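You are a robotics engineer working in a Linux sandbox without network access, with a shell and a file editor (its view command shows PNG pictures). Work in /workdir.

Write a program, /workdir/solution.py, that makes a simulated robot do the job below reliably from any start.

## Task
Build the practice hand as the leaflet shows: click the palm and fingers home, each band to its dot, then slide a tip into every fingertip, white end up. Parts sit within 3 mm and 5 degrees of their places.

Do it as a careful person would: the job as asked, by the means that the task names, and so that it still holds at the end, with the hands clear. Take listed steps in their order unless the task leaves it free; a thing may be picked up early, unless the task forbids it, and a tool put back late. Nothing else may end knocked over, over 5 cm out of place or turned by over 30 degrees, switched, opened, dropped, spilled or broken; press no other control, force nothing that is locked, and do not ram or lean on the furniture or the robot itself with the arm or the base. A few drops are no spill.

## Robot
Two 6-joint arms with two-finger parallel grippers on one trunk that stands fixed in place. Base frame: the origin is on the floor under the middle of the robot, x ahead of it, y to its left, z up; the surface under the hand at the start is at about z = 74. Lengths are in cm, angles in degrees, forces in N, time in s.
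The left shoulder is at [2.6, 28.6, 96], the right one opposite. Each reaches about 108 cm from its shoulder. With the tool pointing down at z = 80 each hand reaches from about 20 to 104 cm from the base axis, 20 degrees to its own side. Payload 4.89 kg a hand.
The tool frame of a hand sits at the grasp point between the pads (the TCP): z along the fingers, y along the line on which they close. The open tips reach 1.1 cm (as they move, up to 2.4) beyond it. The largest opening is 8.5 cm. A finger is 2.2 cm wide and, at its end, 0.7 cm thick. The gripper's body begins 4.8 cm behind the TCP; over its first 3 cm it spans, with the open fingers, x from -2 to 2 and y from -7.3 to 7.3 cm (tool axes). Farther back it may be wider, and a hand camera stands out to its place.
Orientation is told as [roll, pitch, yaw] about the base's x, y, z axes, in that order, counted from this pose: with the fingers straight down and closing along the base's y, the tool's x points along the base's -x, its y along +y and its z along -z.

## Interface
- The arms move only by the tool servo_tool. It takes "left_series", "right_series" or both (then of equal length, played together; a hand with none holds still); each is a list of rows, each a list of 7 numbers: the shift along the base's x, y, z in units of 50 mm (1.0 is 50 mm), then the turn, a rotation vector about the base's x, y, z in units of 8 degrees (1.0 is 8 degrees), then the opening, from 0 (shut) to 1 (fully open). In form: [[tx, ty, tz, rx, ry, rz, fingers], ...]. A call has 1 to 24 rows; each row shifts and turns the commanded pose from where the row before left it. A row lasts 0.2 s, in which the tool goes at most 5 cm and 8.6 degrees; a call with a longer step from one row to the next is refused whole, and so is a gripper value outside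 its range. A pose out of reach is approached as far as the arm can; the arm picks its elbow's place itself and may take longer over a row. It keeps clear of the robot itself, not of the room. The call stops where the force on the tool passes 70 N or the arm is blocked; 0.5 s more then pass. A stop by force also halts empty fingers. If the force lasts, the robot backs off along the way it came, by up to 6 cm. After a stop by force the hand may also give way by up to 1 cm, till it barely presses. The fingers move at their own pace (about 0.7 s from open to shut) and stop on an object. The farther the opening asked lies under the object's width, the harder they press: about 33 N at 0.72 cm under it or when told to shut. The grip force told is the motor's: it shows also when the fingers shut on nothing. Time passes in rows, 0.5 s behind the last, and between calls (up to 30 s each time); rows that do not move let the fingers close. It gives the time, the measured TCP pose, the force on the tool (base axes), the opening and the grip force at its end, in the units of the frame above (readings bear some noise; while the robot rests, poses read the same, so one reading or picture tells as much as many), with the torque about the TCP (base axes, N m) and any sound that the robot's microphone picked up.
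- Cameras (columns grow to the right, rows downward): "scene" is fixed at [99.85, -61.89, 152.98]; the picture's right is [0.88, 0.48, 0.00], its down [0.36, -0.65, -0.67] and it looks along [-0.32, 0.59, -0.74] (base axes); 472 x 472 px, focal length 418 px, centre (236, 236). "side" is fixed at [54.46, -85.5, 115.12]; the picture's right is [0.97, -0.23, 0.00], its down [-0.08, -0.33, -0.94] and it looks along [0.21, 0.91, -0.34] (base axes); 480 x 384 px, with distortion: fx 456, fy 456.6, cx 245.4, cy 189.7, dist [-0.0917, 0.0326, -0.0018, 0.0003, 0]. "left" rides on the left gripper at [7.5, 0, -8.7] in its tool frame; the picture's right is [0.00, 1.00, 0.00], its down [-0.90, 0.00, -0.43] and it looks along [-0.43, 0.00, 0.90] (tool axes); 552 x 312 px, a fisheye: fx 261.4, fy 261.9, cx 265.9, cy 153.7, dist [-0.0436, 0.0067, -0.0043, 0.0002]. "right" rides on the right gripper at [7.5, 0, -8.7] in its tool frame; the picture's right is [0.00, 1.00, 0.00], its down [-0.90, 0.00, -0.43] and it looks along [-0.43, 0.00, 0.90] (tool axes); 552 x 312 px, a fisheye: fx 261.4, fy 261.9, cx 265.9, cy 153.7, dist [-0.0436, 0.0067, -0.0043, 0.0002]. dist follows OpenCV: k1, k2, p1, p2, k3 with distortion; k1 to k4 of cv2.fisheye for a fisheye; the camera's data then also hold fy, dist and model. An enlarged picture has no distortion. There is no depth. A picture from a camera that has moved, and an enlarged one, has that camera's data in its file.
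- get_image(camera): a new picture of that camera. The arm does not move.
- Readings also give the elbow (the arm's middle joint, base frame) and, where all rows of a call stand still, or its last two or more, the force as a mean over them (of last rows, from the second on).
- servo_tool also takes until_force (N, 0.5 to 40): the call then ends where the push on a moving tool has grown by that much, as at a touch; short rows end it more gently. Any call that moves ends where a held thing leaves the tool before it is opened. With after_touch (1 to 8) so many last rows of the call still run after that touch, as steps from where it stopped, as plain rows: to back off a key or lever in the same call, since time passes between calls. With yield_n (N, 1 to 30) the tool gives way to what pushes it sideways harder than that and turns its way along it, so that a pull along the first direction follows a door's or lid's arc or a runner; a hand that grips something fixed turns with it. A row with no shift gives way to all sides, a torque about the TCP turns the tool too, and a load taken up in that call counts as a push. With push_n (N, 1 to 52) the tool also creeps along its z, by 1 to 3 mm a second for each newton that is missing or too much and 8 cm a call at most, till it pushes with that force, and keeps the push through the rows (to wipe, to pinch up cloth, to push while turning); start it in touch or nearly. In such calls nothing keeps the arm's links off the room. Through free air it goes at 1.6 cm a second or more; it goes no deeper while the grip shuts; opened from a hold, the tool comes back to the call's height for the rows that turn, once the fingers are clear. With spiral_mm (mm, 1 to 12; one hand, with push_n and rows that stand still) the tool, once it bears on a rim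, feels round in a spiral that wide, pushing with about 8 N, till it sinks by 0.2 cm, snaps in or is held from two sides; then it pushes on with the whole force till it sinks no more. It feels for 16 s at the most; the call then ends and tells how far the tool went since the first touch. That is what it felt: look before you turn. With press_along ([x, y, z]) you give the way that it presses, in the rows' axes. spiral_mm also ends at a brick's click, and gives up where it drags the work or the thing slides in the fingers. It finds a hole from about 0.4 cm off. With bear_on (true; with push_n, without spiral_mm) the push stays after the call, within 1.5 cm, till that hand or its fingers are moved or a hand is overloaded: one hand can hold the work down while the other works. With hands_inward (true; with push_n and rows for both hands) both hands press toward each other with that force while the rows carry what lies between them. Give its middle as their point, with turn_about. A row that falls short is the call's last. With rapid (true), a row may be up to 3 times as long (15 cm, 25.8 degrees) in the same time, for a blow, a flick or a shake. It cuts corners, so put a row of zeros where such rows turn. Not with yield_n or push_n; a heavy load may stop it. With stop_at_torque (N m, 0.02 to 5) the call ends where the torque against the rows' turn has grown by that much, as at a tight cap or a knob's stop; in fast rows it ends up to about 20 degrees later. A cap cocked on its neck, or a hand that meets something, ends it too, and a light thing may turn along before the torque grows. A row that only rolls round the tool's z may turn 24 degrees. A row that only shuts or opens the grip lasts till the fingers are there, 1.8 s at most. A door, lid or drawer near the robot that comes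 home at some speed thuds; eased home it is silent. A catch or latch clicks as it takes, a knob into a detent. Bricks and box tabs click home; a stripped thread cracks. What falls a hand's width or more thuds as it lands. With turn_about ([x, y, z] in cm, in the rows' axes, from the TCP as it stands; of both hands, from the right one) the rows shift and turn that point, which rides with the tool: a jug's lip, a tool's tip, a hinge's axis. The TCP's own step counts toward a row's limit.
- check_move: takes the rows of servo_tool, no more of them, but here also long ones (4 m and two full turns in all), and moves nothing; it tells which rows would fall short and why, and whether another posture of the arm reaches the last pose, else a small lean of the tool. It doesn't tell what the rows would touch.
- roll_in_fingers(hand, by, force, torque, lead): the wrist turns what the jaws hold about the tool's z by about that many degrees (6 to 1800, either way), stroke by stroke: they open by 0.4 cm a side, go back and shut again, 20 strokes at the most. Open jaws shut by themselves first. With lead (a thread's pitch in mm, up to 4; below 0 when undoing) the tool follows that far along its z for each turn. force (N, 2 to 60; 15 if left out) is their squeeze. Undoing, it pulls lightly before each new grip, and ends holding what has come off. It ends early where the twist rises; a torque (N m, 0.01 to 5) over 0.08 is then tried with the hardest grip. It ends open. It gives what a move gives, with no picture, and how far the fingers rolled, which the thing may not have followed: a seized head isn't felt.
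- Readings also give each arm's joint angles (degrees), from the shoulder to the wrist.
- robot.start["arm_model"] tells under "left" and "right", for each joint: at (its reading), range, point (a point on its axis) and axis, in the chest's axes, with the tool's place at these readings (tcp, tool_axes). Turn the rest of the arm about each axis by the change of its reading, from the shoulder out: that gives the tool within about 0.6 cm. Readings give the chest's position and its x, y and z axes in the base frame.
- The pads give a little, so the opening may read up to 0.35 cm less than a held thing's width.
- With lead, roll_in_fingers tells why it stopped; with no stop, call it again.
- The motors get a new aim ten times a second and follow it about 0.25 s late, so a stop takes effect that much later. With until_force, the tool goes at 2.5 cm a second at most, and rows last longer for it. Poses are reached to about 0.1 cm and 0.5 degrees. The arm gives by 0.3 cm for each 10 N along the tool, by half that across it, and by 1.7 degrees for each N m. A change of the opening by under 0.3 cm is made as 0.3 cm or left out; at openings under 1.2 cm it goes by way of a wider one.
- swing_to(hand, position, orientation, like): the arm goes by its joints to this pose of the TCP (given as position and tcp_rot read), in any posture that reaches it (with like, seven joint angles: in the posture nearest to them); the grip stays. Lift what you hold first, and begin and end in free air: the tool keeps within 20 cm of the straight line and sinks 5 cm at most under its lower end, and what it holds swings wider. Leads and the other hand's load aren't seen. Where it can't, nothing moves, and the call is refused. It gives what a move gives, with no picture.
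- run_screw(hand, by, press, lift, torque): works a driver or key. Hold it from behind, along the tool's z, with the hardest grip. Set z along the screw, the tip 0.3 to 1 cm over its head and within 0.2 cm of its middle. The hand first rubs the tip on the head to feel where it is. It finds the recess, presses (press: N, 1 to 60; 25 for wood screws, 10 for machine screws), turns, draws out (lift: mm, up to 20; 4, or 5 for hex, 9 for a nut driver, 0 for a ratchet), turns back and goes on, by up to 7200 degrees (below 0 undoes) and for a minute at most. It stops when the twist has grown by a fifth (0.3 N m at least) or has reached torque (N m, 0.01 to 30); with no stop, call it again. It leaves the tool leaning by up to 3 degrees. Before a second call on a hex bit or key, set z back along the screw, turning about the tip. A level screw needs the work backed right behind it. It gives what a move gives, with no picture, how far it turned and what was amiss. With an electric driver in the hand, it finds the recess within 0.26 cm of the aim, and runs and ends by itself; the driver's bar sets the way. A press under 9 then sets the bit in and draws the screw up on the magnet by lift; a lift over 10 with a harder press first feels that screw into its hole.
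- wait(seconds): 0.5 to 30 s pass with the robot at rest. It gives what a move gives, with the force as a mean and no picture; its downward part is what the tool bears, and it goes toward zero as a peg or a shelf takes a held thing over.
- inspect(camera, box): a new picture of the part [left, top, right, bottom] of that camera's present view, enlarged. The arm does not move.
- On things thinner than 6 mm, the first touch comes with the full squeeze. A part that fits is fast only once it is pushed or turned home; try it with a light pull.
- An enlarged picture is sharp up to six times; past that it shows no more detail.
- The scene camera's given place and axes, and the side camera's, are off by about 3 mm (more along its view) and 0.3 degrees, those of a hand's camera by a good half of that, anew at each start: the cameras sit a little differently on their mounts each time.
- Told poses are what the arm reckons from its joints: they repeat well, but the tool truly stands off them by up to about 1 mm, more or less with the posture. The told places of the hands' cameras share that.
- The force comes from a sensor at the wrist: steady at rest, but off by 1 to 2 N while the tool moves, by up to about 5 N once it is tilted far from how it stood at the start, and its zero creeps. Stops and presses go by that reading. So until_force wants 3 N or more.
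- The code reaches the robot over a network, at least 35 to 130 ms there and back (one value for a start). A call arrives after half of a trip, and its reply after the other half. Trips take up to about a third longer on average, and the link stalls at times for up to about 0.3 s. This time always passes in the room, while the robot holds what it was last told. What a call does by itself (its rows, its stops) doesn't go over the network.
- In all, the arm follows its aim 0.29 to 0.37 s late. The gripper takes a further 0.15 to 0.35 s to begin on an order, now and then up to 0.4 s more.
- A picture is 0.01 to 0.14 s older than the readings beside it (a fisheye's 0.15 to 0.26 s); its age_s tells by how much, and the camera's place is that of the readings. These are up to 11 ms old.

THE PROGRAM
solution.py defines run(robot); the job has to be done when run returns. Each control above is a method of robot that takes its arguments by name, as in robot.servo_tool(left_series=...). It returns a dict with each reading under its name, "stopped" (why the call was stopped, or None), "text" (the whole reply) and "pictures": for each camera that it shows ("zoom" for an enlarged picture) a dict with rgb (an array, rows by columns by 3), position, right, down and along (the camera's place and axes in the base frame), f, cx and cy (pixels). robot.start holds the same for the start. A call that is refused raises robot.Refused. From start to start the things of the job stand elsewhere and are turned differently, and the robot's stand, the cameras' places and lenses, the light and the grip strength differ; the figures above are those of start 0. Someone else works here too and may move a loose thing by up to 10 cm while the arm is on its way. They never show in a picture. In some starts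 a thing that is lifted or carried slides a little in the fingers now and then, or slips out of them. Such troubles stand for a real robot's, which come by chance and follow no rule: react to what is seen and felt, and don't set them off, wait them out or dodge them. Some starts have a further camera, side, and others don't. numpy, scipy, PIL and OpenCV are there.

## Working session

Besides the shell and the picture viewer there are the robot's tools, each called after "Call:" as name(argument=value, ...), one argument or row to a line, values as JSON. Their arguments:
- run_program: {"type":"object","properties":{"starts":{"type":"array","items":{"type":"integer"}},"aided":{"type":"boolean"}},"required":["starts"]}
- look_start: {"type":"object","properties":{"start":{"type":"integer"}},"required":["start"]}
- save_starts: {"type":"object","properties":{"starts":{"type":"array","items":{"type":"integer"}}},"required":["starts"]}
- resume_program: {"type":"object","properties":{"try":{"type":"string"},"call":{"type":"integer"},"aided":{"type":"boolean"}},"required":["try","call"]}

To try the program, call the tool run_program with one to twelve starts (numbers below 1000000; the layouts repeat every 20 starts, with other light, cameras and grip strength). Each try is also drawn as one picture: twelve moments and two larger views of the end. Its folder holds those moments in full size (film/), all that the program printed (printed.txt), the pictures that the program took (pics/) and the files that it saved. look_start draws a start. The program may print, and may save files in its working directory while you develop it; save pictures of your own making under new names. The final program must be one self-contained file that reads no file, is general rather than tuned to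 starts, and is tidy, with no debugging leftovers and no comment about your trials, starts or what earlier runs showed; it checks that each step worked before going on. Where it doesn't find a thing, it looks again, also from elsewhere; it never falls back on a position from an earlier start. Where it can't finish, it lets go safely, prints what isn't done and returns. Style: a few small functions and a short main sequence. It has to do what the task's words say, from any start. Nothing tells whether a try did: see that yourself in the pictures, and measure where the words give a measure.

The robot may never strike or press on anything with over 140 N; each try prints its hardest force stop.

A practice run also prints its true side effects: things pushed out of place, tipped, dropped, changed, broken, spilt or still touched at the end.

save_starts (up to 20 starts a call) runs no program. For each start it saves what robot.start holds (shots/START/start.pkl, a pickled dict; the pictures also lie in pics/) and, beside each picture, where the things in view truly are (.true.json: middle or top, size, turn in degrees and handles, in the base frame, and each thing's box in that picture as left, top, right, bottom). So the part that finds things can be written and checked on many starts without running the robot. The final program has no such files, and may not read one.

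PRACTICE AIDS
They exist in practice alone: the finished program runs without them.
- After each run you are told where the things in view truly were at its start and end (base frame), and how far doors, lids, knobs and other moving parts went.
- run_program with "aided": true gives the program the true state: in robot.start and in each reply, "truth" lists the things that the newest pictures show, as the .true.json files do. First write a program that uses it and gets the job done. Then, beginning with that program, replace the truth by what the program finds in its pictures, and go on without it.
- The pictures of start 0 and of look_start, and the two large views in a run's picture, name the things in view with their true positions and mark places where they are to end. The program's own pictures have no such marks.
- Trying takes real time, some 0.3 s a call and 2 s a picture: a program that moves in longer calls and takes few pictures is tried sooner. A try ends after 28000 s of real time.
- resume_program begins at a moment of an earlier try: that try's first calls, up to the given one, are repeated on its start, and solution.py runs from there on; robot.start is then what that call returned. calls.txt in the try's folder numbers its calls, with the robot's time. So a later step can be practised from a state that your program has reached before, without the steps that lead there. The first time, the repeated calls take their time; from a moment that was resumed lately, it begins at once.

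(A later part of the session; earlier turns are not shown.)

```bash
cd /workdir/dev; cat p6_grip.py
```

```text
# ---------------------------------------------------------------- grips

Grip = collections.namedtuple("Grip", "tool width opening cost builds")  # tool: its pose in the part's frame
STANDOFF, AHEAD = 5.0, 6.0  # how far from a part an open hand looks at it, and how far before its place a part is looked at


def grip_family(frames, width, depths, builds, cost=0.0, tilts=(0,), slides=(0,), margins=(1.4, 0.7)):
    """Grips round frames (z the way in, y the way that the jaws close, the origin between the pads), each both ways round."""
    for (frame, extra), depth, tilt, slide, margin, flip in itertools.product(frames, depths, tilts, slides, margins, (0, 180)):
        tool = frame @ turn(Y, tilt) @ shift(slide, 0, depth - pad_reach(width)) @ turn(Z, flip)
        penalty = cost + extra + 0.25 * abs(depths[0] - depth) + 0.004 * abs(tilt) + 0.1 * abs(slide) + 0.1 * (margins[0] - margin)
        yield Grip(tool, width, min(WIDEST, width + margin), penalty, builds)


@functools.cache
def grips_of(name):
    """The grips that fit on a part. Those from above, by its front and back, can build it in."""
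    def above(z, y=0.0):
        return shift(0, y, z) @ turn(Z, 90) @ DOWN

    def beside(z, roll):
        return shift(0, 0, z) @ turn(Z, roll) @ turn(Y, 90)

    if name == "cuff":
        grips = [*grip_family([(beside(1.1, roll) @ turn(Z, 90), 0) for roll in range(0, 360, 90)], 2.2, (-0.5, -1.0), False)]
        for builds, frame in [(True, above(1.1)), (False, above(1.1) @ turn(X, 180))]:
            grips += grip_family([(frame, 0)], 4.6, (0.75, 0.4, 0.1), builds, tilts=(0, 20, -20), slides=(0, 0.5, -0.5))
            grips += grip_family([(frame @ turn(Z, 90), 0.2)], 6.0, (0.75, 0.4, 0.1), builds, tilts=(0, 20, -20))
    elif name == "palm":
        wrist = [(beside(z, side + roll), 0.008 * abs(roll) + 0.5 * (0.1 - z)) for side in (0, 180) for roll in range(-30, 31, 10) for z in (0.1, -0.2)]
        grips = [*grip_family([(above(7.6, y), 0.1 * abs(y - 0.3)) for y in (0.3, -1.2, 1.8)], 2.9, (1.0,), True, tilts=(0, 20, -20), margins=(1.7, 1.0)),
                 *grip_family(wrist, 5.25, (1.0, 0.6, 0.3), False, tilts=(0, 20, -20), margins=(1.2, 0.6))]
    elif name in FINGERS:
        _, length, radius = FINGERS[name]
        rolls = range(0, 360, 10)
        grips = [*grip_family([(above(length - BED_LENGTH), 0)], 1.94 * radius, (1.7, 1.2), True, tilts=(0, 12, -12), slides=(0, 0.3, -0.3)),
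                 *grip_family([(beside(z, roll), 0.05 * (z - 1.2)) for roll in rolls for z in (1.2, 0.42 * length)], 2.04 * radius,
                              (0.7, 0.45, 0.25), False, tilts=(0, 25, -25)),
                 *grip_family([(shift(0, 0, -0.7) @ turn(Z, 90), 0.2)], PEG_KEY[2], (0.45,), False, margins=(1.4,))]
        if length + 1.4 < WIDEST - 1:
            grips += grip_family([(beside(length / 2 - 0.7, roll) @ turn(Z, 90), 0) for roll in rolls], length + 1.37, (0.65,), False,
                                 slides=(0, 0.4, -0.4, 0.7, -0.7), margins=(1.4,))
    else:
        # lying flat, a tip is caught only by the corners of leaning pads; level pads ride up over it
        corners = [(beside(z, side) @ turn(Y, lean) @ shift(np.copysign(1.1, lean), 0, 0), 0.2 + 0.004 * abs(lean) + 0.1 * abs(z - 1.2))
                   for z in (0.6, 1.2, 1.8) for side in (0, 180) for lean in (20, -20, 35, -35)]
        grips = [*grip_family([(above(4.0), 0)], 0.17, (1.1, 0.8), True, tilts=(0, 10, -10, 20, -20), slides=(0, 0.35, -0.35), margins=(1.15,)),
                 *grip_family([(beside(1.0, side), 0) for side in (0, 180)], 1.1, (0.9,), False, margins=(1.2,)),
                 *grip_family([(beside(0.6, side), 0.1) for side in (90, 270)], 0.17, (0.25,), False, tilts=(0, 15, -15), margins=(1.15,)),
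                 *grip_family(corners, 1.1, (0.3,), False, margins=(1.1, 0.5))]
    skin = shape_of(name).skin
    return [g for g in grips if box_gap(hand_boxes(g.opening), g.tool, skin) > 0.12 and box_gap(hand_boxes(g.width), g.tool, skin) > -0.16]


def goal_of(bench, name):
    """Where a part belongs, the name of what it goes onto, and how deep it goes."""
    if name in ("cuff", "palm"):
        base, offset, depth = ("stand", (0, 0, 1.6), 4.6) if name == "cuff" else ("stand", (0, 0, 3.8), 2.4)
    elif name in FINGERS:
        base, offset, depth = "palm", SOCKETS[name], 1.4
    else:
        base = bench.built.get(name) or next(finger for finger in TIP_ORDER if finger not in bench.built.values())
        offset, depth = (NAIL_BED - SLOT_WIDTH / 2, 0, FINGERS[base][1] - BED_LENGTH - SLOT_DEPTH), SLOT_DEPTH
    return bench.places[base] @ shift(offset), base, depth


def mouth_of(bench, name):
    """A point just over the place where a part begins to go in."""
    goal, _, depth = goal_of(bench, name)
    return apply(goal, [0, 0, 0.6 + (0 if name in FINGERS else depth)])


def build_merit(bench, arm, name, tool, width, points, spare=1.0):
    """How well a hand can set a part in its place when it holds it so (tool: its pose in the part's frame); 0 if not at all.
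    A plan asks for some spare room and reach, since the part never sits just as planned."""
    goal, _, depth = goal_of(bench, name)
    low, high, front = (goal @ shift(x, 0, z) @ tool for x, z in [(0, 0), (0, depth + 0.6), (-AHEAD, depth + 1.5)])
    room = min(bench.room(hand_boxes(min(WIDEST, width + 1.1), width), T, points) for T in (low, high))
    if room <= 0.1 * spare or angle(tool[:3, 2], -Z) > 45 or not all(bench.reaches(arm, shift(spare, 0, spare) @ T) for T in (high, front)):
        return 0.0
    seen = visible(mouth_of(bench, name)[None], high @ arm.mount, nearby(bench, name, goal))[0]
    return min(room, 0.5) + 0.3 * seen + 0.1 * bench.reaches(arm, shift(0, 0, STANDOFF + 1) @ low)


def hands_apart(one, other):
    """How far two hands on the same part stay from each other; below 0 if the arms cannot bring them together so."""
    if not 60 < angle(one.tool[:3, 2], other.tool[:3, 2]) < 140:
        return -1.0
    points = apply(one.tool, box_points(hand_boxes(one.opening, one.width), 5).reshape(-1, 3))
    return box_gap(hand_boxes(other.opening, other.width), other.tool, points)


def ranked_grips(bench, arm, name, rooms):
    """An arm's grips on a part, given the room round each, with their merits: over 2 if the arm can build the part in
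    with it, about 1 if the other hand can take over for that. The best come first."""
    grips, points = grips_of(name), bench.obstacles(but=[name])
    takeovers = [g for g in grips if g.builds and build_merit(bench, bench.other(arm), name, g.tool, g.width, points)]
    ranked, passable = [], 0
    for merit, g in sorted(((min(room, 0.5) - g.cost, g) for g, room in zip(grips, rooms) if room > 0.1), key=lambda r: -r[0]):
        building = g.builds and build_merit(bench, arm, name, g.tool, g.width, points)
        if building:
            merit += 2 + building
        elif passable < 30 and any(hands_apart(g, other) > 0.3 for other in takeovers):
            merit, passable = merit + 0.8, passable + 1
        ranked.append((merit, g))
    return sorted(ranked, key=lambda r: -r[0])


def best_pick(bench, name):
    """The merit, arm and grip of the best way to pick a part up."""
    T, points = bench.places[name], bench.obstacles(but=[name])
    points = points[np.linalg.norm(points - T[:3, 3], axis=1) < 32]
    raised = shift(0, 0, 0.5 * (name in TIPS and angle(T[:3, 2], Z) > 60)) @ T
    rooms = [min(bench.room(hand_boxes(g.opening, g.width), raised @ g.tool @ shift(0, 0, -back), points) for back in (0, 2.5))
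             if angle((T @ g.tool)[:3, 2], -Z) < 50 else -1 for g in grips_of(name)]
    choices = [(-9, None, None)]
    for arm in (bench.left, bench.right):
        crossing = max(0, arm.outward * (bench.centre[1] - T[1, 3]))
        usable = ((merit, g) for merit, g in ranked_grips(bench, arm, name, rooms)[:200]
                  if all(bench.reaches(arm, T @ g.tool @ shift(0, 0, -back)) for back in (0, STANDOFF))
                  and bench.apart(arm, T @ g.tool, bench.other(arm).parking))
        for merit, g in itertools.islice(usable, 12):
            strain = 0.003 * angle((T @ g.tool)[:3, 2], -Z) + 0.0005 * abs(arm.posture(T @ g.tool)[5]) + 0.02 * crossing
            choices.append((merit - strain, arm, g))
    return max(choices, key=lambda c: c[0])


def ways_out(bench, skin, points, lengths):
    """Level steps of these lengths that would bring a part (points on it) into the open and nearer to the middle, the best first."""
    walls, scored = KDTree(points[points[:, 2] > skin[:, 2].min() + 0.4]), []
    for bearing in range(0, 360, 15):
        way = turn(Z, bearing)[:3, 0]
        crowding = [np.mean(np.maximum(1 - walls.query(skin[::3] + length * way)[0] / 3.5, 0) ** 2) for length in range(7)]
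        for length in lengths:
            x, y, _ = skin.mean(0) + length * way - bench.centre
            if x > TABLE_FRONT + 4:
                scored.append((-crowding[length] - 2 * max(crowding[:length + 1]) - 0.003 * (2 * length + np.hypot(x + 12, y)), length * way))
    return best_of(scored, 50)


def shoves(bench, name):
    """Ways (arm, pose of the shut hand, step) to shove a part into the open, the best first.
    The hand drags a tip by its top and pushes other parts from behind."""
    skin, points, boxes = apply(bench.places[name], shape_of(name).skin), bench.obstacles(but=[name]), hand_boxes(0)
    middle, points = skin.mean(0), points[np.linalg.norm(points - skin[0], axis=1) < 35]
    for step in ways_out(bench, skin, points, (1, 2) if name in TIPS else (2, 4, 6)):
        for lean, aside, yaw in itertools.product((0, 30), (0, 0.25, -0.25), range(0, 360, 30)):
            T = turn(Z, heading(step) + yaw) @ turn(Y, lean) @ DOWN @ shift(1.1 * (lean > 0), 0, -pad_reach(0))
            if name in TIPS:
                T = shift(apply(bench.places[name], [0, 0, 2 + 4 * aside]) + (0.1 + 0.45 * abs(bench.places[name][2, 1])) * Z) @ T
            else:
                T = shift(middle + aside * shape_of(name).radius * np.cross(Z, unit(step)) - 0.5 * (middle[2] - skin[:, 2].min()) * Z) @ T
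                while box_gap(boxes, T, skin) < 0.3:
                    T = shift(-0.4 * unit(step)) @ T
            stops = [shift(0, 0, 3) @ T, T, shift(step / 2) @ T, shift(step) @ T]
            if all(bench.room(boxes, stop, points) > 0.05 + 0.1 * (name not in TIPS) for stop in stops):
                yield from ((arm, T, step) for arm in (bench.left, bench.right)[::1 if middle[1] > bench.centre[1] - 8 else -1]
                            if all(bench.reaches(arm, stop) for stop in stops) and bench.apart(arm, T, bench.other(arm).parking))
```

```bash
cd /workdir/dev; cat p4_bench.py p5_look.py
```

```text
# ---------------------------------------------------------------- the bench: what stands where, and moving among it

BERTH = 2.5  # how far a travelling hand stays from things
WALL_SIDE, WALL_BACK, TABLE_FRONT = 59.5, 55.5, -23.0  # from the stand
LEAFLET = np.mgrid[0:12:2, -26:26:2, 0:28:2].reshape(3, -1).T @ [X, Y, Z + X / 4]  # the space that it may take up, leaning back


class Bench:
    def __init__(self, robot):
        self.left, self.right = Arm(robot, "left"), Arm(robot, "right")
        self.places = {}  # the poses of the things that are known and not in a hand
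        self.built = {}  # the parts that are in place, each with the name of what it sits on
        self.depth = 18.0  # how far behind the stand the leaflet begins at the earliest

    @property
    def centre(self):
        return self.places["stand"][:3, 3]

    def other(self, arm):
        return self.right if arm is self.left else self.left

    def obstacles(self, arm=None, but=()):
        """Points on all known things; for an arm, also on the other hand."""
        points = [apply(T, shape_of(name).skin) for name, T in self.places.items() if name not in but]
        points.append(LEAFLET + self.centre + self.depth * X if "stand" in self.places else np.zeros((0, 3)))
        if arm:
            points.append(apply(self.other(arm).tool, box_points(self.other(arm).boxes(), 7).reshape(-1, 3)))
        return np.concatenate(points)

    def room(self, boxes, T, points):
        """How far boxes at pose T stay from the points, the table and the walls."""
        corners = apply(T, box_points(boxes)).reshape(-1, 3)
        walls = (self.centre[:2] + [WALL_BACK, WALL_SIDE] - corners[:, :2]).min() if "stand" in self.places else 5
        return min(box_gap(boxes, T, points), corners[:, 2].min() - TABLE, walls)

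    def reaches(self, arm, T):
        """Whether an arm can take a pose with its wrist off the wall, the table and the things."""
        joints = arm.posture(T)
        if joints is None:
            return False
        wrist = arm.chain(joints)[1][3:5]
        if wrist[:, 2].min() < TABLE + 12 or "stand" in self.places and wrist[:, 1].max() > self.centre[1] + WALL_SIDE - 6.2:
            return False
        return wrist[:, 2].min() > TABLE + 35 or np.linalg.norm(self.obstacles()[::5, None] - wrist, axis=2).min(initial=99) > 9

    def apart(self, arm, T, other_tool=None):
        """Whether an arm at a pose stays clear of the other arm."""
        other = self.other(arm)
        own, joints = arm.posture(T), other.joints if other_tool is None else other.posture(other_tool)
        return np.linalg.norm(arm.spine(own)[:, None] - other.spine(joints), axis=2).min() > 18

    def route(self, arm, target, pace):
        """The legs of a way to a pose: up, across and down, as high as the things in between ask. Where the arm cannot
        reach so high, the way begins or ends nearer to the robot."""
        boxes, points = arm.boxes(), self.obstacles(arm)
        out, into = (min(0.5, self.room(boxes, T, points)) for T in (arm.tool, target))
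        wanted, needed = np.array([out, out, BERTH, into, into]), np.minimum([out, out, min(out, into), into, into], 0.3)
        best = -np.inf, None
        for backs, rise in itertools.product(itertools.product((0, 8), repeat=2), range(0, 36, 3)):
            height = min(arm.tool[2, 3], target[2, 3]) + rise
            first, last = ([T, shift(-back, 0, 0) @ T, shift(-back, 0, max(0, height - T[2, 3])) @ T]
                           for T, back in zip((arm.tool, target), backs))
            if all(np.allclose(T, stops[0]) or self.reaches(arm, T) for stops in (first, last) for T in stops[1:]):
                stops = first + last[::-1]
                legs = [[] if np.allclose(a, b) else arm.line(a, b, pace / 2) for a, b in zip(stops, stops[1:])]
                rooms = np.array([min((self.room(boxes, T, points) for T in leg), default=BERTH) for leg in legs])
                if (rooms > needed - 0.15).all() and (rooms - wanted).min() > best[0] + 0.1:
                    best = (rooms - wanted).min(), legs
            if best[0] > -0.15:
                break
        if best[1] is None:
            raise Trouble(f"the {arm.side} hand has no free way")
        return best[1]

    def go(self, arm, target):
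        way = [T for leg in self.route(arm, target, 2.5 if arm.holds else 4.0) if leg for T in [*leg[1:-1:2], leg[-1], leg[-1]]][:-1]
        stopped = way and arm.follow(way)
        step, spin = gap(arm.tool, target)
        if stopped or size(step) > 1 or size(spin) > 4:
            raise Trouble(f"the {arm.side} hand did not get to its place ({stopped or 'it fell short'})")

    def park(self, arm):
        """Take a hand off to its own side; with a part in it, it stays over the table."""
        place = shift(self.centre + [-8, 20 * arm.outward, 24]) @ DOWN if arm.holds else arm.parking
        if size(gap(arm.tool, place)[0]) > 3:
            self.go(arm, place)

    def view(self, arm, point, width):
        """A picture from where a hand is."""
        picture = arm.picture(point, width)
        blinds = [corners for a in (self.left, self.right) for corners in apply(a.tool, box_points(hand_boxes(a.opening)[:9]))
                  if size(corners.mean(0) - picture["position"]) < size(point - picture["position"]) + 2]
        return View(picture, shift(arm.bias) @ camera_pose(picture) @ arm.lens_error, arm.cast).without(blinds)

    def aim(self, arm, point, distance, wish, others=(), used=()):
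        """Let a hand's camera see a point from the nearest new direction (bearing, lean) to a wish that it can take."""
        directions = [d for d in itertools.product(range(-150, 151, 15), (8, 14, 25, 35, 45, 55, 65))
                      if all(angle(sight(*d), sight(*old)) > 12 for old in used)]
        directions.sort(key=lambda d: angle(sight(*d), sight(*wish)) + 0.2 * abs(d[0] - wish[0]))
        points = self.obstacles(arm)
        for hiding, direction in itertools.product((others, ()), directions[:70]):
            T = arm.viewpoint(point, *direction, distance)
            if (visible(point + np.outer([-0.6, 0, 0.6], Y), T @ arm.mount, hiding).all() and self.reaches(arm, T)
                    and self.apart(arm, T) and self.room(arm.boxes(), T, points) > 2):
                self.go(arm, T)
                arm.rest()
                return direction
        return None

    def look(self, arm, point, width, distance, wishes, others=()):
        """A picture for each wished direction that a hand can come near to."""
        views, used = [], []
        for wish in wishes:
            direction = self.aim(arm, point, distance, wish, others, used)
            if direction:
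                views.append(self.view(arm, point, width))
                used.append(direction)
        if not views:
            raise Trouble(f"the {arm.side} hand cannot look there")
        return views


# ---------------------------------------------------------------- finding things

UPRIGHT, FACE_UP, FACE_DOWN = np.eye(4), turn(Y, 90), turn(Y, -90)
TIPS = [f"tip {n}" for n in range(1, 6)]
PARTS = ["palm", "cuff", *FINGERS, *TIPS]
RACKS = {"left": (-5.48, 2.4), "right": (0.05, 1.0)}  # x and z of the seats on each board


def recognise(shape, starts, views, others=(), twists=(0,), spread=(1.0, 15.0), coarse=COARSE):
    """The best fit from several first guesses, each also twisted about its own axis; gives the pose and its merit."""
    results = []
    for T in starts:
        T = fit(shape, T, views, coarse, spread, by_colour=True)[0]
        results += [fit(shape, T @ turn(Z, twist), views, FINE, spread) for twist in twists]
    if not results:
        return None, 0.0
    T = max(results, key=lambda r: r[1] * colour_match(shape, r[0], views)[0])[0]
    T, share = fit(shape, T, views, FINE[2:], spread, others)
    return T, share * min(1.0, colour_shares(shape, T, views, others).min() / 0.25)


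def around(point, radius):
    return point[0] - radius, point[0] + radius, point[1] - radius, point[1] + radius


def within(area, T):
    return area[0] < T[0, 3] < area[1] and area[2] < T[1, 3] < area[3]


def twists_of(name):
    """The turns about its own axis that leave a part's outline much the same."""
    return range(0, 360, 30) if name in FINGERS else (0, 180) if name == "cuff" else (0,)


def nearby(bench, name, T):
    """The known things that may hide a part at pose T."""
    return [(shape_of(n), place) for n, place in bench.places.items()
            if n != name and size(apply(place, shape_of(n).middle) - T[:3, 3]) < shape_of(n).radius + 10]


def seats(bench, name):
    """The poses in its rack that a part may have."""
    side = "right" if name in TIPS else "left"
    if name in ("cuff", "palm") or side + " board" not in bench.places:
        return []
    taken = [T[:3, 3] for n, T in bench.places.items() if n != name and n in (*FINGERS, *TIPS)]
    slots = [bench.places[side + " board"] @ shift(RACKS[side][0], y, RACKS[side][1]) for y in range(-10, 11, 5)]
    return [T for T in slots if all(size(T[:3, 3] - place) > 1 for place in taken)]


def seat_of(bench, name, T):
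    """The seat in which a part at pose T stands, or None."""
    return next((seat for seat in seats(bench, name) if size(gap(T, seat)[0]) < 1.2 and angle(T[:3, 2], Z) < 20), None)


def search(bench, name, views, area):
    """Where in an area the views show a loose part; gives the pose and its merit.
    It is sought in its rack, then lying as it mostly does, then fallen any way onto the table or what stands there."""
    shape, found = shape_of(name), [(None, 0.0)]
    slots = [(colour_match(shape, T, views, nearby(bench, name, T))[0], T) for T in seats(bench, name) if within(area, T)]
    found += [recognise(shape, [T], views, nearby(bench, name, T), spread=(0.15, 2.0), coarse=()) for T in best_of(slots, 2)]
    known = [(shape_of(n), T) for n, T in bench.places.items() if n != name and n in PARTS]
    views = [view.without([apply(T, s.corners + 0.25 * unit(s.corners - s.middle)) for s, T in known]) for view in views]
    usual = [UPRIGHT, FACE_UP, FACE_DOWN] if name in ("cuff", "palm") else [FACE_UP]
    rolls = range(0, 1 if name in FINGERS else 360 if name == "palm" else 180, 45)
    odd = [turn(Y, lean) @ turn(Z, roll) for lean in np.arange(0, 181, 22.5) for roll in rolls if lean % 180 or not roll]
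    for tilts, level, options in [(usual, 0.4, {}), (odd, 0, dict(rise=2.4, step=max(0.5, shape.radius / 7)))]:
        if max(merit for _, merit in found) < 0.55:
            starts = guesses(shape, [resting(shape, tilt, TABLE + level) for tilt in tilts], views, area, 3 if name in FINGERS else 8, **options)
            if starts:
                found.append(recognise(shape, starts, views, nearby(bench, name, starts[0]), twists_of(name)))
    return max(found, key=lambda f: f[1])


def find_stand(bench):
    """Find the stand, and by it how each hand's camera sits on its mount."""
    shape, flat = SHAPES["stand"], (1, 1, 0.1, 0.2, 0.2, 10)
    bench.park(bench.right)
    for spot in [(68, 5), (68, -15), (68, 25), (50, 5)]:
        wide = bench.look(bench.left, np.r_[spot, TABLE], 62, 46, [(0, 14)])
        starts = guesses(shape, [shift(0, 0, TABLE)], wide, around(spot, 28), 6, yaws=range(0, 360, 45))
        T, merit = recognise(shape, starts, wide, spread=flat)
        if merit > 0.4:
            break
    else:
        raise Trouble("the stand is not to be seen")
    bench.places["stand"] = T
    for arm in (bench.left, bench.right):
        bench.park(bench.other(arm))
        wishes = [(0, 14), (-75 * arm.outward, 14), (75 * arm.outward, 14), (-45 * arm.outward, 45)]
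        views = bench.look(arm, bench.centre + 3 * Z, 13, 25, wishes)
        T, _ = recognise(shape, [bench.places["stand"]], views, twists=range(0, 360, 15), spread=flat)
        told = views[0].pose
        T, share = fit(shape, T, views, (0.5, 0.35) + FINE, flat, calibrate=True)
        if share < 0.5:
            raise Trouble("the stand does not look as it should")
        arm.lens_error = arm.lens_error @ inverse(told) @ views[0].pose
        if arm is bench.left:
            bench.places["stand"] = T
        else:
            arm.bias += bench.centre - T[:3, 3]
            arm.rest()


def find_board(shape, views, spot):
    """The pose of a board near a spot and its merit; a fit with only the long edges right is tried further along them."""
    starts = guesses(shape, [shift(0, 0, TABLE)], views, around(spot, 16), 4, yaws=range(-48, 49, 6), step=1)
    flat = (3, 3, 0.1, 0.2, 0.2, 10)
    T, merit = recognise(shape, starts, views, spread=flat, coarse=(4, 3, 2, 1.5, 1, 0.6))
    if T is None:
        return T, merit
    starts = [T @ shift(x, y, 0) for x, y in [(0, 0), (-2, 0), (2, 0), (0, -2), (0, 2), (0, -4), (0, 4), (0, -6), (0, 6)]]
    return recognise(shape, starts, views, spread=flat, coarse=(1.5, 1, 0.6))


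def survey(bench, side, wanted, again=0):
    """Look over the left (1), middle (0) or right (-1) of the table; note anew the wanted parts and those known there."""
    arm, spot = bench.right if side < 0 else bench.left, bench.centre + [-3 if side else -6, 30 * side, 1]
    bench.park(bench.other(arm))
    views = bench.look(arm, spot, 50, 42, [(-30 * arm.outward, 8 + 20 * again), (60 * arm.outward, 25 - 10 * again), (20 * again, 42)])
    arm.cast = np.median([colour_cast(view.image) for view in views], 0)
    for view in views:
        view.cast = arm.cast
    if side:
        T, merit = find_board(SHAPES[arm.side + " board"], views, spot)
        if merit > 0.45:
            bench.places[arm.side + " board"] = T
            views += [bench.view(arm, apply(T, [RACKS[arm.side][0], y, 4]), 16) for y in (-6, 6)]
    area = np.clip(around(spot, 27), *(np.repeat(bench.centre[:2] + limit, 2) for limit in ([TABLE_FRONT, -WALL_SIDE], [24, WALL_SIDE])))
    known = [n for n in PARTS if n in bench.places and n not in bench.built and within(around(spot, 20), bench.places[n])]
    for name in {*known, *wanted}:
        bench.places.pop(name, None)
    for name in [n for n in PARTS if n in known or n in wanted]:
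        T, merit = search(bench, name, views, area)
        if merit > 0.4:
            bench.places[name] = T


def close_views(bench, point, width, distance, others=(), front=None):
    """Pictures of a point by the nearer hand: from all round, or from about the front of a racked part."""
    arm = bench.left if point[1] > bench.centre[1] - 8 else bench.right
    bench.park(bench.other(arm))
    wishes = ([(-40 * arm.outward, 35), (100 * arm.outward, 35), (20 * arm.outward, 8)] if front is None
              else [(front, 45), (front + 70 * arm.outward, 25)])
    return bench.look(arm, point, width, distance, wishes, others)


def comb(bench, name, spot):
    """Look closely over a piece of the table, and note a part if it seems to be there."""
    T, merit = search(bench, name, close_views(bench, spot, 30, 32), around(spot, 13))
    if merit > 0.3:
        bench.places[name] = T


def levelled(T, seat):
    """A tip's pose set right by what bears it, since pictures tell little of a thin plate's lean:
    it stands square in its slot, or lies flat or on its edge."""
    if seat is not None:
        return pose(seat[:3, :3], [*apply(T, 1.5 * Z)[:2], seat[2, 3]])
    roll = (heading(T[2]) + 45) % 90 - 45
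    return T @ turn(Z, roll) if abs(T[2, 2]) < 0.5 and abs(roll) < 25 else T


def examine(bench, name):
    """Look closely where a part was seen; tells whether it is there, and notes its exact pose."""
    shape, T = shape_of(name), bench.places[name]
    middle, others, racked = apply(T, shape.middle), nearby(bench, name, T), seat_of(bench, name, T) is not None
    views = close_views(bench, middle, 2 * shape.radius + 2, 27, others, heading(T[:3, 0]) if racked else None)
    T, merit = recognise(shape, [T], views, others, (0,) if racked else twists_of(name), (0.3, 4.0), ())
    if merit < 0.62:
        T, merit = max([(T, merit), search(bench, name, views, around(middle, 5))], key=lambda f: f[1])
    if merit < 0.55 or racked and seat_of(bench, name, T) is None:
        del bench.places[name]
        return False
    if name == "cuff":  # its faces differ only by the lead-in of the hole
        T = recognise(shape, [T, T @ shift(0, 0, 2.2) @ turn(X, 180)], views, others, spread=(0.3, 4.0), coarse=())[0]
    bench.places[name] = levelled(T, seat_of(bench, name, T)) if name in TIPS else T
    if abs(middle[1] - bench.centre[1]) < 28:
        bench.depth = max(bench.depth, apply(T, shape.corners)[:, 0].max() + 3 - bench.centre[0])
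    return True


def find(bench, name):
    """Make sure where a loose part is: look where it was, then over the whole table, then closely piece by piece."""
    first = -1 if name in TIPS else 1
    wide = [functools.partial(survey, bench, side, [name], again) for again in (0, 1) for side in (first, 0, -first)]
    close = [functools.partial(comb, bench, name, bench.centre + [x, first * y, 1]) for y in (20, 40, 0, -20, -40) for x in (-12, 12)]
    for look in [lambda: None, *wide[:3], *close, *wide[3:]]:
        look()
        if name in bench.places and examine(bench, name):
            return
    raise Trouble("it is not to be seen")


def follow_stand(bench, arm):
    """See whether the stand has been moved, and move along all that is built on it."""
    shape, old, flat = SHAPES["stand"], bench.places["stand"], (1, 1, 0.02, 0.02, 0.02, 10)
    views = bench.look(arm, bench.centre + Z, 36, 40, [(-20 * arm.outward, 35), (-70 * arm.outward, 35)])
    for start in (old, *guesses(shape, [pose(old[:3, :3], TABLE * Z)], views, around(bench.centre, 13), 1, yaws=(0,))):
        built = [(shape_of(name), start @ inverse(old) @ bench.places[name]) for name in bench.built]
        T, merit = recognise(shape, [start], views, built, range(-30, 31, 10), flat)
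        if merit > (0.45 if size(gap(old, T)[0]) > 0.25 else 0.25):
            break
    else:
        raise Trouble("the stand is not to be seen")
    if size(gap(old, T)[0]) > 0.25:
        if "palm" in bench.built:  # it hides the post, and tells the turn better than the disc
            palm = inverse(old) @ bench.places["palm"]
            T = recognise(SHAPES["palm"], [T @ palm], views, twists=range(-30, 31, 10), spread=flat, coarse=())[0] @ inverse(palm)
        for name in ("stand", *bench.built):
            bench.places[name] = T @ inverse(old) @ bench.places[name]
```

```bash
cd /workdir/dev; cat p2b_parts.py; cat drop.py pd.py dbg.py e4.py b5.py mkres.py
```

```text
# ---------------------------------------------------------------- the kit (cm; z up as built, the front faces -x)

POST_KEY, PEG_KEY = (2.81, 1.68, 1.8), (1.1, 0.66, 0.9)
SOCKETS = {"thumb": (0, 5.8, 5.2), "index": (0, 3.3, 9.8), "middle": (0, 1.1, 9.8),
           "ring": (0, -1.1, 9.8), "little": (0, -3.3, 9.8)}
FINGERS = {"thumb": ("red", 5.8, 1.02), "index": ("yellow", 7.4, 0.9), "middle": ("green", 8.2, 0.9),
           "ring": ("blue", 7.6, 0.875), "little": ("purple", 6.0, 0.85)}  # band, length, radius
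RUBBER = ("palm", *FINGERS)
NAIL_BED, BED_LENGTH, SLOT_WIDTH, SLOT_DEPTH = -0.175, 1.5, 0.245, 0.8
TIP_ORDER = ["thumb", "little", "index", "ring", "middle"]  # the lowest first, so that no tip stands in the way


def stand_shape():
    disc = [oval(r, r, z, corners=48) for r, z in [(6.2, 0), (6.2, 1.3), (5.9, 1.6)]]
    post = [key(POST_KEY, 1.6), key(POST_KEY, 6.0), key(POST_KEY, 6.2, -0.2)]
    arrow = np.array([[-5.5, 0, 1.62], [-3.8, -0.9, 1.62], [-3.8, 0.9, 1.62]])
    return Shape([("black", disc), ("white", post)], [(arrow, Z)])


def cuff_shape():
    rings = [oval(2.3 - cut, 3.0 - cut, z) for cut, z in [(0.15, 0), (0, 0.15), (0, 2.05), (0.15, 2.2)]]
    lead_in = [(key(POST_KEY, 0, 0.185), -Z), (key(POST_KEY, 0.15, 0.035), -Z)]
    return Shape([("gold", rings)], [(key(POST_KEY, 2.2, 0.085), Z), *lead_in])


def finger_shape(band, length, radius):
    def ring(z, part, flat):
        edge = np.arccos(max(-1, NAIL_BED / (part * radius)))
        a = np.r_[np.linspace(-edge, edge, 15), np.linspace(edge, 2 * np.pi - edge, 11)[1:-1]]
        points = np.c_[part * radius * np.cos(a), part * radius * np.sin(a), np.full(len(a), z)]
        return np.maximum(points, [NAIL_BED if flat else -9, -9, -9])

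    step = length - BED_LENGTH
    shaft = [(0.57, 1.017), (0.245 * length, 0.963), (0.39 * length, 1.033), (0.51 * length, 0.958), (0.6 * length, 0.978),
             (step, 0.966)]
    end = [(step + 0.002, 0.966), (length - 0.86, 0.92), (length - 0.53, 0.845), (length - 0.23, 0.68), (length - 0.03, 0.33)]
    body = [ring(*r, False) for r in shaft] + [ring(*r, True) for r in end]
    collar = [oval(radius + 0.02, radius + 0.02, z, corners=24) for z in (0, 0.57)]
    peg = [key(PEG_KEY, -1.4, -0.12), key(PEG_KEY, -1.28), key(PEG_KEY, 0)]
    slot = key((1.15, 1.15, SLOT_WIDTH), step, x=NAIL_BED - SLOT_WIDTH / 2)
    return Shape([("skin", body), (band, collar), ("white", peg)], [(slot, Z)])


def palm_shape():
    body = [oval(rx, ry, z, power=power) for z, rx, ry, power in [
        (0, 1.9, 2.6, 2.2), (1.2, 1.9, 2.65, 2.2), (2.6, 1.85, 3.0, 2.3), (4.2, 1.75, 3.8, 2.6), (6.2, 1.6, 4.25, 3.0),
        (8.2, 1.45, 4.5, 3.6), (9.6, 1.28, 4.56, 4.5), (9.8, 1.1, 4.36, 4.6)]]
    lobe = [oval(rx, ry, z, y=y, corners=24) for z, rx, ry, y in [
        (1.2, 0.9, 0.65, 2.13), (2.4, 1.47, 1.67, 2.93), (3.65, 1.45, 1.95, 4.22), (4.64, 1.35, 1.68, 5.34), (5.2, 1.15, 1.15, 5.8)]]
    marks = [(key(PEG_KEY, z - sunk, 0.143 - sunk, x, y), Z) for x, y, z in SOCKETS.values() for sunk in (0, 0.12)]
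    return Shape([("skin", body), ("skin", lobe)], marks + [(key(POST_KEY, 0, 0.235), -Z)])


def tip_shape():
    def rings(*sizes):
        return [oval(0.085 * ry / 0.55, ry, z, power=3.0, corners=16) for z, ry in sizes]

    return Shape([("pink", rings((0, 0.37), (0.2, 0.55), (2.8, 0.55))),
                  ("white", rings((2.8, 0.55), (3.54, 0.55), (3.89, 0.455), (4, 0.27)))])


def board_shape(depth, rack, extras=()):
    """A parts board with its rack (x, half depth, height) and whatever else stands on it."""
    x, half, height = rack
    solids = [[slab(depth / 2, 13, z, 0.8) for z in (0, 0.8)], [slab(half, 12.2, z, 0.3, x) for z in (0.8, height)], *extras]
    return Shape([("wood", rings) for rings in solids])


SHAPES = {"stand": stand_shape(), "cuff": cuff_shape(), "palm": palm_shape(), "tip": tip_shape(),
          "left board": board_shape(19.95, (-5.48, 1.6, 2.37), [[key((2.7, 1.62, 1.73), z, g, 5, -4) for z, g in [(0.8, 0), (2.4, 0), (2.6, -0.2)]]]),
          "right board": board_shape(10.95, (0, 1.2, 2.17)), **{name: finger_shape(*sizes) for name, sizes in FINGERS.items()}}


def shape_of(name):
    return SHAPES["tip" if name.startswith("tip") else name]

# deliberate drops: each part is let go with some chance after a random carried distance
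_rng=np.random.default_rng(); PLAN={n:(_rng.uniform(5,55) if _rng.random()<PDROP(n) else 1e9) for n in PARTS}
_play2=Arm.play
def play2(self,rows,**o):
    if self.holds and not o and not B[0].other(self).holds and PLAN[self.holds]<1e8:
        d=np.cumsum([5*size(r[:3]) for r in rows])
        if d[-1]>PLAN[self.holds] and self.grip==0:
            k=int(np.searchsorted(d,PLAN[self.holds])); PLAN[self.holds]=_rng.uniform(5,55) if _rng.random()<0.35 else 1e9; op=min(1,(self.width+2)/8.5)
            rest=(rows[k:]+[self.row()]*4)[:4]
            _play2(self,rows[:k]+[r[:6]+[op] for r in rest]); print(f'DROP {self.holds} {self.tool[:3,3].round(0)}'); _play2(self,[self.row()]*2); return 'dropped'
        PLAN[self.holds]-=d[-1]
    return _play2(self,rows,**o)
Arm.play=play2
_go=Bench.go
def run(robot):
    out=sys.stdout; sys.stdout=Quiet()
    try: _run(robot)
    except Exception: traceback.print_exc(file=sys.stdout)
    sys.stdout=out; L=open('log.txt').read().split('\n')
    L=[l[:60] for l in L if l and not l.startswith(('[',' ','=')) and '(dropped)' not in l]
    print(' | '.join(k+"+"*(len(list(g))-1) for k,g in itertools.groupby(L))[:900], '| built',len(B[0].built))

_install2=install
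def install(b,n):
    try: return _install2(b,n)
    except Trouble as t:
        print('FAIL',n,CNT[0])
        if n in('cuff','palm') or n in FINGERS: raise
        b.built[n]=goal_of(b,n)[1]; b.places[n]=shift(0,0,-100)
        for a in (b.left,b.right):
            if a.holds: put_down(b,a); b.places[n]=shift(0,0,-100)
PDROP=lambda n:0.9 if 'tip' in n else 0.6


# ================================================================ development hooks
import pickle, time as _time, traceback
np.set_printoptions(precision=2, suppress=True, linewidth=170)
def rpy(T): return Rotation.from_matrix(T[:3,:3]).as_euler('xyz',degrees=True)
def draw(items, v, name, others=()):
    im = v.image[..., ::-1].clip(0,255).astype(np.uint8).copy(); im[v.open==0]=im[v.open==0]//2+60
    for shape,T in items:
        for p in v.project(outline(shape, T, v, others, False)[0]): cv2.circle(im, tuple(np.round(p * 16).astype(int)), 9, (255, 255, 0), -1, cv2.LINE_AA, 4)
    cv2.imwrite(name+'.jpg',im)
TN={'palm':'practice palm','cuff':'gold wrist cuff','thumb':'practice thumb','stand':'hand stand'}
import sys
CNT=[0]; B=[]
_init=Bench.__init__
def init(self,robot): _init(self,robot); B.append(self)
Bench.__init__=init
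_recognise=recognise; _play=Arm.play; _note=Arm.note
def tag(): return '/'.join(f.name for f in traceback.extract_stack() if f.name in('pick','take','check_hold','hand_over','measure','insert','click_home','check_built','recover','put_down','follow_stand','push','examine','survey','verify','seat','press','creep','find_stand','sideways','settle','shove'))
def recognise(shape,starts,views,others=(),*a,**k):
    T,m=_recognise(shape,starts,views,others,*a,**k); t=tag()
    if T is not None and not('survey' in t or 'find_stand' in t):
        CNT[0]+=1; d=gap(starts[0]@shift(shape.middle),T@shift(shape.middle))
        print(f'[{CNT[0]}] {t} merit {m:.2f} moved {d[0]} {d[1]}',[a.opening for a in (B[0].left,B[0].right) if a.holds])
        if 'examine' not in t:
            nm={id(v.corners):k for k,v in SHAPES.items()}
            pickle.dump(dict(tag=t,name=nm[id(shape.corners)],squash=(shape.edges,shape.triangles),starts=starts,T=T,merit=m,others=[(nm[id(a.corners)],b) for a,b in others],tools={a.side:(a.tool,a.opening) for a in (B[0].left,B[0].right)},views=[dict(v.__dict__,masks={},image=v.image.round().astype(np.uint8)) for v in views]),open(f'v{CNT[0]:03d}.pkl','wb'))
            for i,v in enumerate(views): draw([(shape,T)],v,f'v{CNT[0]:03d}_{i}',others)
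    return T,m
def play(self,rows,**o):
    before=self.tool; r=_play(self,rows,**o)
    if o or r or (not np.any(np.array(rows)[:,:6]) and self.grip==0):
        x=self.reply['text']; extra=' | '.join(l for l in x.split('\n') if not l.startswith(('left_','right_','chest','time','left joints','right joints')))
        print(f"  t{self.reply['time']:.0f} {tag()} {self.side} {len(rows)} {o} went {gap(before,self.tool)[0]} at {self.tool[:3,3]} F {self.force} open {self.opening} {self.reply[self.side+'_gripper_force']} {extra[:200].replace('the force on the tool changed by as much as was asked; the commanded pose now lies on the row','FORCE')}")
    return r
Arm.play=play

def _tinit(self,*a):
    Exception.__init__(self,*a); b=B[0] if B else None
    if b: pickle.dump(dict(depth=b.depth,places=b.places,built=b.built,arms={x.side:{k:v for k,v in x.__dict__.items() if k not in('robot','lens','reply','set_grip')} for x in (b.left,b.right)}),open(f'state{CNT[0]:03d}.pkl','wb'))
Trouble.__init__=_tinit
_install=install; _run=run
def install(b,n): print('=====',n); return _install(b,n)
class Quiet:
    def __init__(s): s.f=open('log.txt','w')
    def write(s,x): s.f.write(x); s.f.flush()
    def flush(s): pass
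def run(robot):
    out=sys.stdout; sys.stdout=Quiet()
    try: _run(robot)
    except Exception: traceback.print_exc(file=sys.stdout)
    sys.stdout=out; L=open('log.txt').read().split('\n')
    print(' | '.join(l[:110] for l in L if l and not l.startswith(('[',' ','=')))[:900], '| built',len(B[0].built))
SQ=[0]
_sg=Arm.set_grip
def sg(self,o): _sg(self,SQ[0] if o==0 and self.opening>1.4 and SQ[1:] else o)
Arm.set_grip=sg
def main(b):
    put_down(b,b.left); find(b,'tip 4'); n2=next(n for n in TIPS if n not in b.places); comb(b,n2,b.centre+[-12,5,1]); out={}
    names=['tip 4',n2]
    for i in range(18):
        sq=(0.95,0.7,0.95,0.85,0.95,0.0)[i%6]; SQ[:]=[sq,1]; n=names[0]
        try:
            find(b,n); _,a,g=best_pick(b,n)
            if a is None: shove(b,n); continue
            b.park(b.other(a)); take(b,a,n,g,b.places[n]); del b.places[n]; f=a.reply[a.side+'_gripper_force']; o=a.opening
            a.move(shift(0,0,4)@a.tool,.7); P=a.tool; c=shift(*(b.centre[:2]+[-12,-3]),P[2,3]+1); P=pose(P[:3,:3],c[:3,3]); r='+'
            for k in range(6):
                Q=nudge(P,[0,3*(-1)**k,k%2*2],np.array([25,10,30])*(-1)**k)
                if a.move(Q if k<5 else P,2.5) or a.is_empty(): r=str(k); break
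            a.rest(); r+=f'({g.width:.1f},{f:.0f}N,{o:.2f},{a.opening:.2f})'
            if a.opening>0.15 and a.opening!=sq:
                creep(a,shift(0,0,-7)@a.tool,3,.2); b.places[n]=a.tool@a.in_hand
            SQ[:]=[0]; let_go(a)
        except Trouble as t:
            r='T'+str(t)[:14]
            if 'seen' in str(t): names.pop(0)
        out.setdefault(sq,[]).append(r)
        if not names: break
    for k,v in out.items(): print(k,' '.join(v)[:105]); print('..',' '.join(v)[105:])
"""mkres.py RUN STATE body.py : dev build that restores a saved Bench and runs body's main(bench)"""
import sys,base64,pickle,subprocess,glob
run,n,body=sys.argv[1:4]
f=sorted(glob.glob(f'/workdir/runs/{run}/state*.pkl'))[-1] if n=='last' else f'/workdir/runs/{run}/state{int(n):03d}.pkl'
open('/tmp/res.py','w').write(f'''
import base64
STATE=pickle.loads(base64.b64decode({base64.b64encode(open(f,'rb').read())!r}))
def _run(robot):
    b=Bench.__new__(Bench); B.append(b); b.places,b.built,b.depth=STATE['places'],STATE['built'],STATE.get('depth',18.)
    for side in ('left','right'):
        a=Arm.__new__(Arm); a.__dict__.update(STATE['arms'][side]); a.robot=robot; setattr(b,side,a)
        a.lens=robot.get_image(camera=side)['pictures'][side]; a.rest()
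    main(b)
''')
subprocess.run(['./mk.sh','dbg.py','e4.py','/tmp/res.py',body]); print(f)
```

```bash
cd /workdir/runs; ls; for d in 01[5-9]_* 020_*; do echo "$d: $(grep -v '^\[\|^ \|^=' $d/log.txt 2>/dev/null | cut -c1-60 | tr '\n' '|' | cut -c1-260)"; done; cat 031*/printed.txt
```

```text
002_start1
003_start1
004_start4
005_start4
006_start0
006_start1
006_start10
006_start11
006_start12
006_start2
006_start3
006_start5
006_start6
006_start7
006_start8
006_start9
007_start3
008_start5
008_start9
009_start13
009_start14
009_start15
009_start16
009_start17
009_start18
009_start19
009_start4
010_start13
011_start0
011_start13
012_start0
012_start13
013_start0
013_start13
014_start13
015_start13
016_start2
016_start3
016_start8
017_start10
017_start14
017_start23
017_start5
018_start21
018_start26
018_start29
018_start30
018_start32
018_start38
019_start41
019_start42
019_start49
019_start52
020_start52
021_start49
022_start49
023_start44
023_start47
023_start53
023_start56
024_start56
025_start56
026_start55
026_start58
026_start64
026_start73
027_start81
027_start82
027_start83
027_start87
028_start83
029_start82
030_start82
031_start82
015_start13: 
016_start2: tip 3: it does not go in|tip 2: it does not go in|tip 2: it has slid too far in the jaws|tip 2: the other hand cannot take it|tip 2: the other hand cannot take it|tip 2: the other hand cannot take it|tip 2: the other hand cannot take it|tip 2: the other hand c
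016_start3: tip 2: it does not go in|tip 2: it does not go in|tip 2: it is no longer where it was|tip 2: it is no longer where it was|tip 2: it is no longer where it was|tip 2: it is no longer where it was|tip 2: it is no longer where it was|the tip 2 could not be put in;
016_start8: tip 3: it does not go in|tip 3: it has slid too far in the jaws|tip 3: the other hand cannot take it|tip 3: the other hand cannot take it|tip 3: the other hand cannot take it|tip 3: the other hand cannot take it|tip 3: the other hand cannot take it|the tip 3 c
017_start10: palm: it is no longer where it was|palm: it is no longer where it was|palm: it is no longer where it was|palm: it is no longer where it was|palm: it is no longer where it was|palm: it is no longer where it was|palm: it is no longer where it was|the palm could 
017_start14: 
017_start23: 
017_start5: 
018_start21: cuff: it does not go in|palm: it does not sit in the jaws as it should|palm: it does not sit in the jaws as it should|palm: it does not sit in the jaws as it should|palm: the right hand did not get to its place (stopped in ro|tip 5: the right hand has no free 
018_start26: 
018_start29: thumb: no grip fits on it|thumb: no grip fits on it|thumb: no grip fits on it|thumb: no grip fits on it|thumb: no grip fits on it|thumb: no grip fits on it|thumb: no grip fits on it|thumb: no grip fits on it|thumb: no grip fits on it|the thumb could not be put
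018_start30: cuff: it is no longer where it was|
018_start32: thumb: it does not go in|tip 5: the right hand has no free way|tip 5: the right hand has no free way|tip 5: the right hand has no free way|tip 5: the right hand has no free way|tip 5: the right hand has no free way|tip 5: the right hand has no free way|tip 5: 
018_start38: thumb: it is no longer where it was|thumb: it is no longer where it was|thumb: the left hand did not get to its place (stopped in ro|
019_start41: tip 2: it has slid too far in the jaws|tip 2: no hand gets a good grip on it|tip 2: no hand gets a good grip on it|tip 2: no hand gets a good grip on it|tip 2: it has slid too far in the jaws|tip 2: no hand gets a good grip on it|tip 2: it has slid too far in 
019_start42: 
019_start49: thumb: it has shifted in the jaws|tip 2: it has slid too far in the jaws|tip 2: the right hand did not get to its place (stopped in r|tip 2: the thumb is not where it was|tip 5: no grip fits on it|tip 5: no grip fits on it|tip 5: no grip fits on it|tip 5: no g
019_start52: palm: the left hand did not get to its place (stopped in row|palm: no grip fits on it|palm: no grip fits on it|palm: no grip fits on it|palm: no grip fits on it|palm: no grip fits on it|palm: no grip fits on it|palm: no grip fits on it|palm: no grip fits on it
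020_start52: moved (array([ 0.17, -0.27,  0.2 ]), array([ 1.91, -0.42,  0|moved (array([ 0.88, -1.7 , -0.24]), array([-2.08,  0.22,  0|
0.95 +(1.1,2N,1.35,0.93) +(1.1,2N,1.08,0.99) +(1.1,5N,1.08,0.87) +(1.1,2N,1.35,0.87) +(1.1,4N,1.08,0.93) +(1.1 | .. ,8N,1.08,0.96) Tthe jaws misse +(1.1,2N,1.35,0.99) Tthe jaws misse | 0.7 +(1.1,0N,0.72,0.72) +(1.1,18N,1.08,1.08) 1(1.1,21N,1.08,0.81) | ..  | 0.85 3(1.1,19N,1.08,0.84) +(1.1,18N,1.08,1.08) +(1.1,18N,1.08,1.08) | ..  | 0.0 Tthe jaws misse 2(1.1,36N,1.08,0.00) 3(1.1,37N,1.08,0.00) | ..  | built 9
```

```bash
cd /workdir/runs; for d in 02[3-9]_* 030*; do echo "== $d $(grep -c 'open 1.0[5-9]\|open 1.1' $d/log.txt)"; grep -v '^\[' $d/log.txt | awk '/open 1.0[5-9] [1-9][0-9]|open 1.1[0-2] [1-9][0-9]/{if($0~/pick\/take/){p=1; printf "PINCH %s ",$1; next}} p&&/^tip|^=====|^DROP|hand_over\/take .*open 0.[12]/{print substr($0,1,50); p=0}'; done
```

```text
== 023_start44 6
PINCH t1129 DROP little [61. 10. 98.]
== 023_start47 0
== 023_start53 0
== 023_start56 4
PINCH t874 DROP ring [61. 24. 95.]
PINCH t1099 ===== tip 2
== 024_start56 6
== 025_start56 39
== 026_start55 2
PINCH t916 DROP little [66. 11. 97.]
== 026_start58 7
PINCH t778 ===== tip 2
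PINCH t1220   t1249 hand_over/take left 2 {} went [ 0.08 -0.05
PINCH t1421   t1450 hand_over/take right 2 {} went [ 0.01 -0.0
PINCH t1571   t1603 hand_over/take right 2 {} went [-0.01  0.0
== 026_start64 3
PINCH t846 ===== little
PINCH t917 DROP little [61. 13. 98.]
== 026_start73 10
PINCH t923 ===== tip 2
PINCH t1391   t1419 hand_over/take left 2 {} went [-0.01  0.  
PINCH t1516 DROP tip 4 [63. -8. 90.]
PINCH t1594   t1627 hand_over/take left 2 {} went [0. 0. 0.] a
PINCH t1716 DROP tip 5 [60.  2. 83.]
PINCH t1848   t1877 hand_over/take left 2 {} went [-0.02  0.01
== 027_start81 16
PINCH t1056 DROP ring [66. 21. 96.]
PINCH t2035 DROP little [67.  5. 97.]
PINCH t2118 ===== tip 2
PINCH t2525 DROP tip 4 [64. -6. 84.]
PINCH t2607 tip 4: the other hand cannot take it
PINCH t2684   t2712 hand_over/take left 2 {} went [-0.01  0.01
PINCH t3006   t3033 hand_over/take left 2 {} went [-0.02  0.03
== 027_start82 11
PINCH t790 ===== little
PINCH t865 ===== tip 2
PINCH t1216 tip 1: the right hand did not get to its place (st
PINCH t1334 DROP tip 1 [44. -5. 81.]
PINCH t1454   t1488 hand_over/take left 2 {} went [-0.02  0.01
PINCH t1587 tip 4: the right hand did not get to its place (st
PINCH t1761   t1790 hand_over/take left 2 {} went [ 0.    0.  
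PINCH t1880 tip 4: the right hand did not get to its place (st
PINCH t1986   t2020 hand_over/take left 2 {} went [ 0.   -0.01
PINCH t2207 tip 4: the other hand cannot take it
== 027_start83 0
== 027_start87 5
PINCH t612 DROP ring [66. 31. 95.]
PINCH t928 DROP little [67.  5. 96.]
== 028_start83 0
== 029_start82 2
PINCH t2318 == 030_start82 4
PINCH t2328 tip 4: the right hand did not get to its place (st
PINCH t2541 tip 4: the left hand did not get to its place (sto
PINCH t2740   t2772 hand_over/take left 2 {} went [ 0.   -0.02
```

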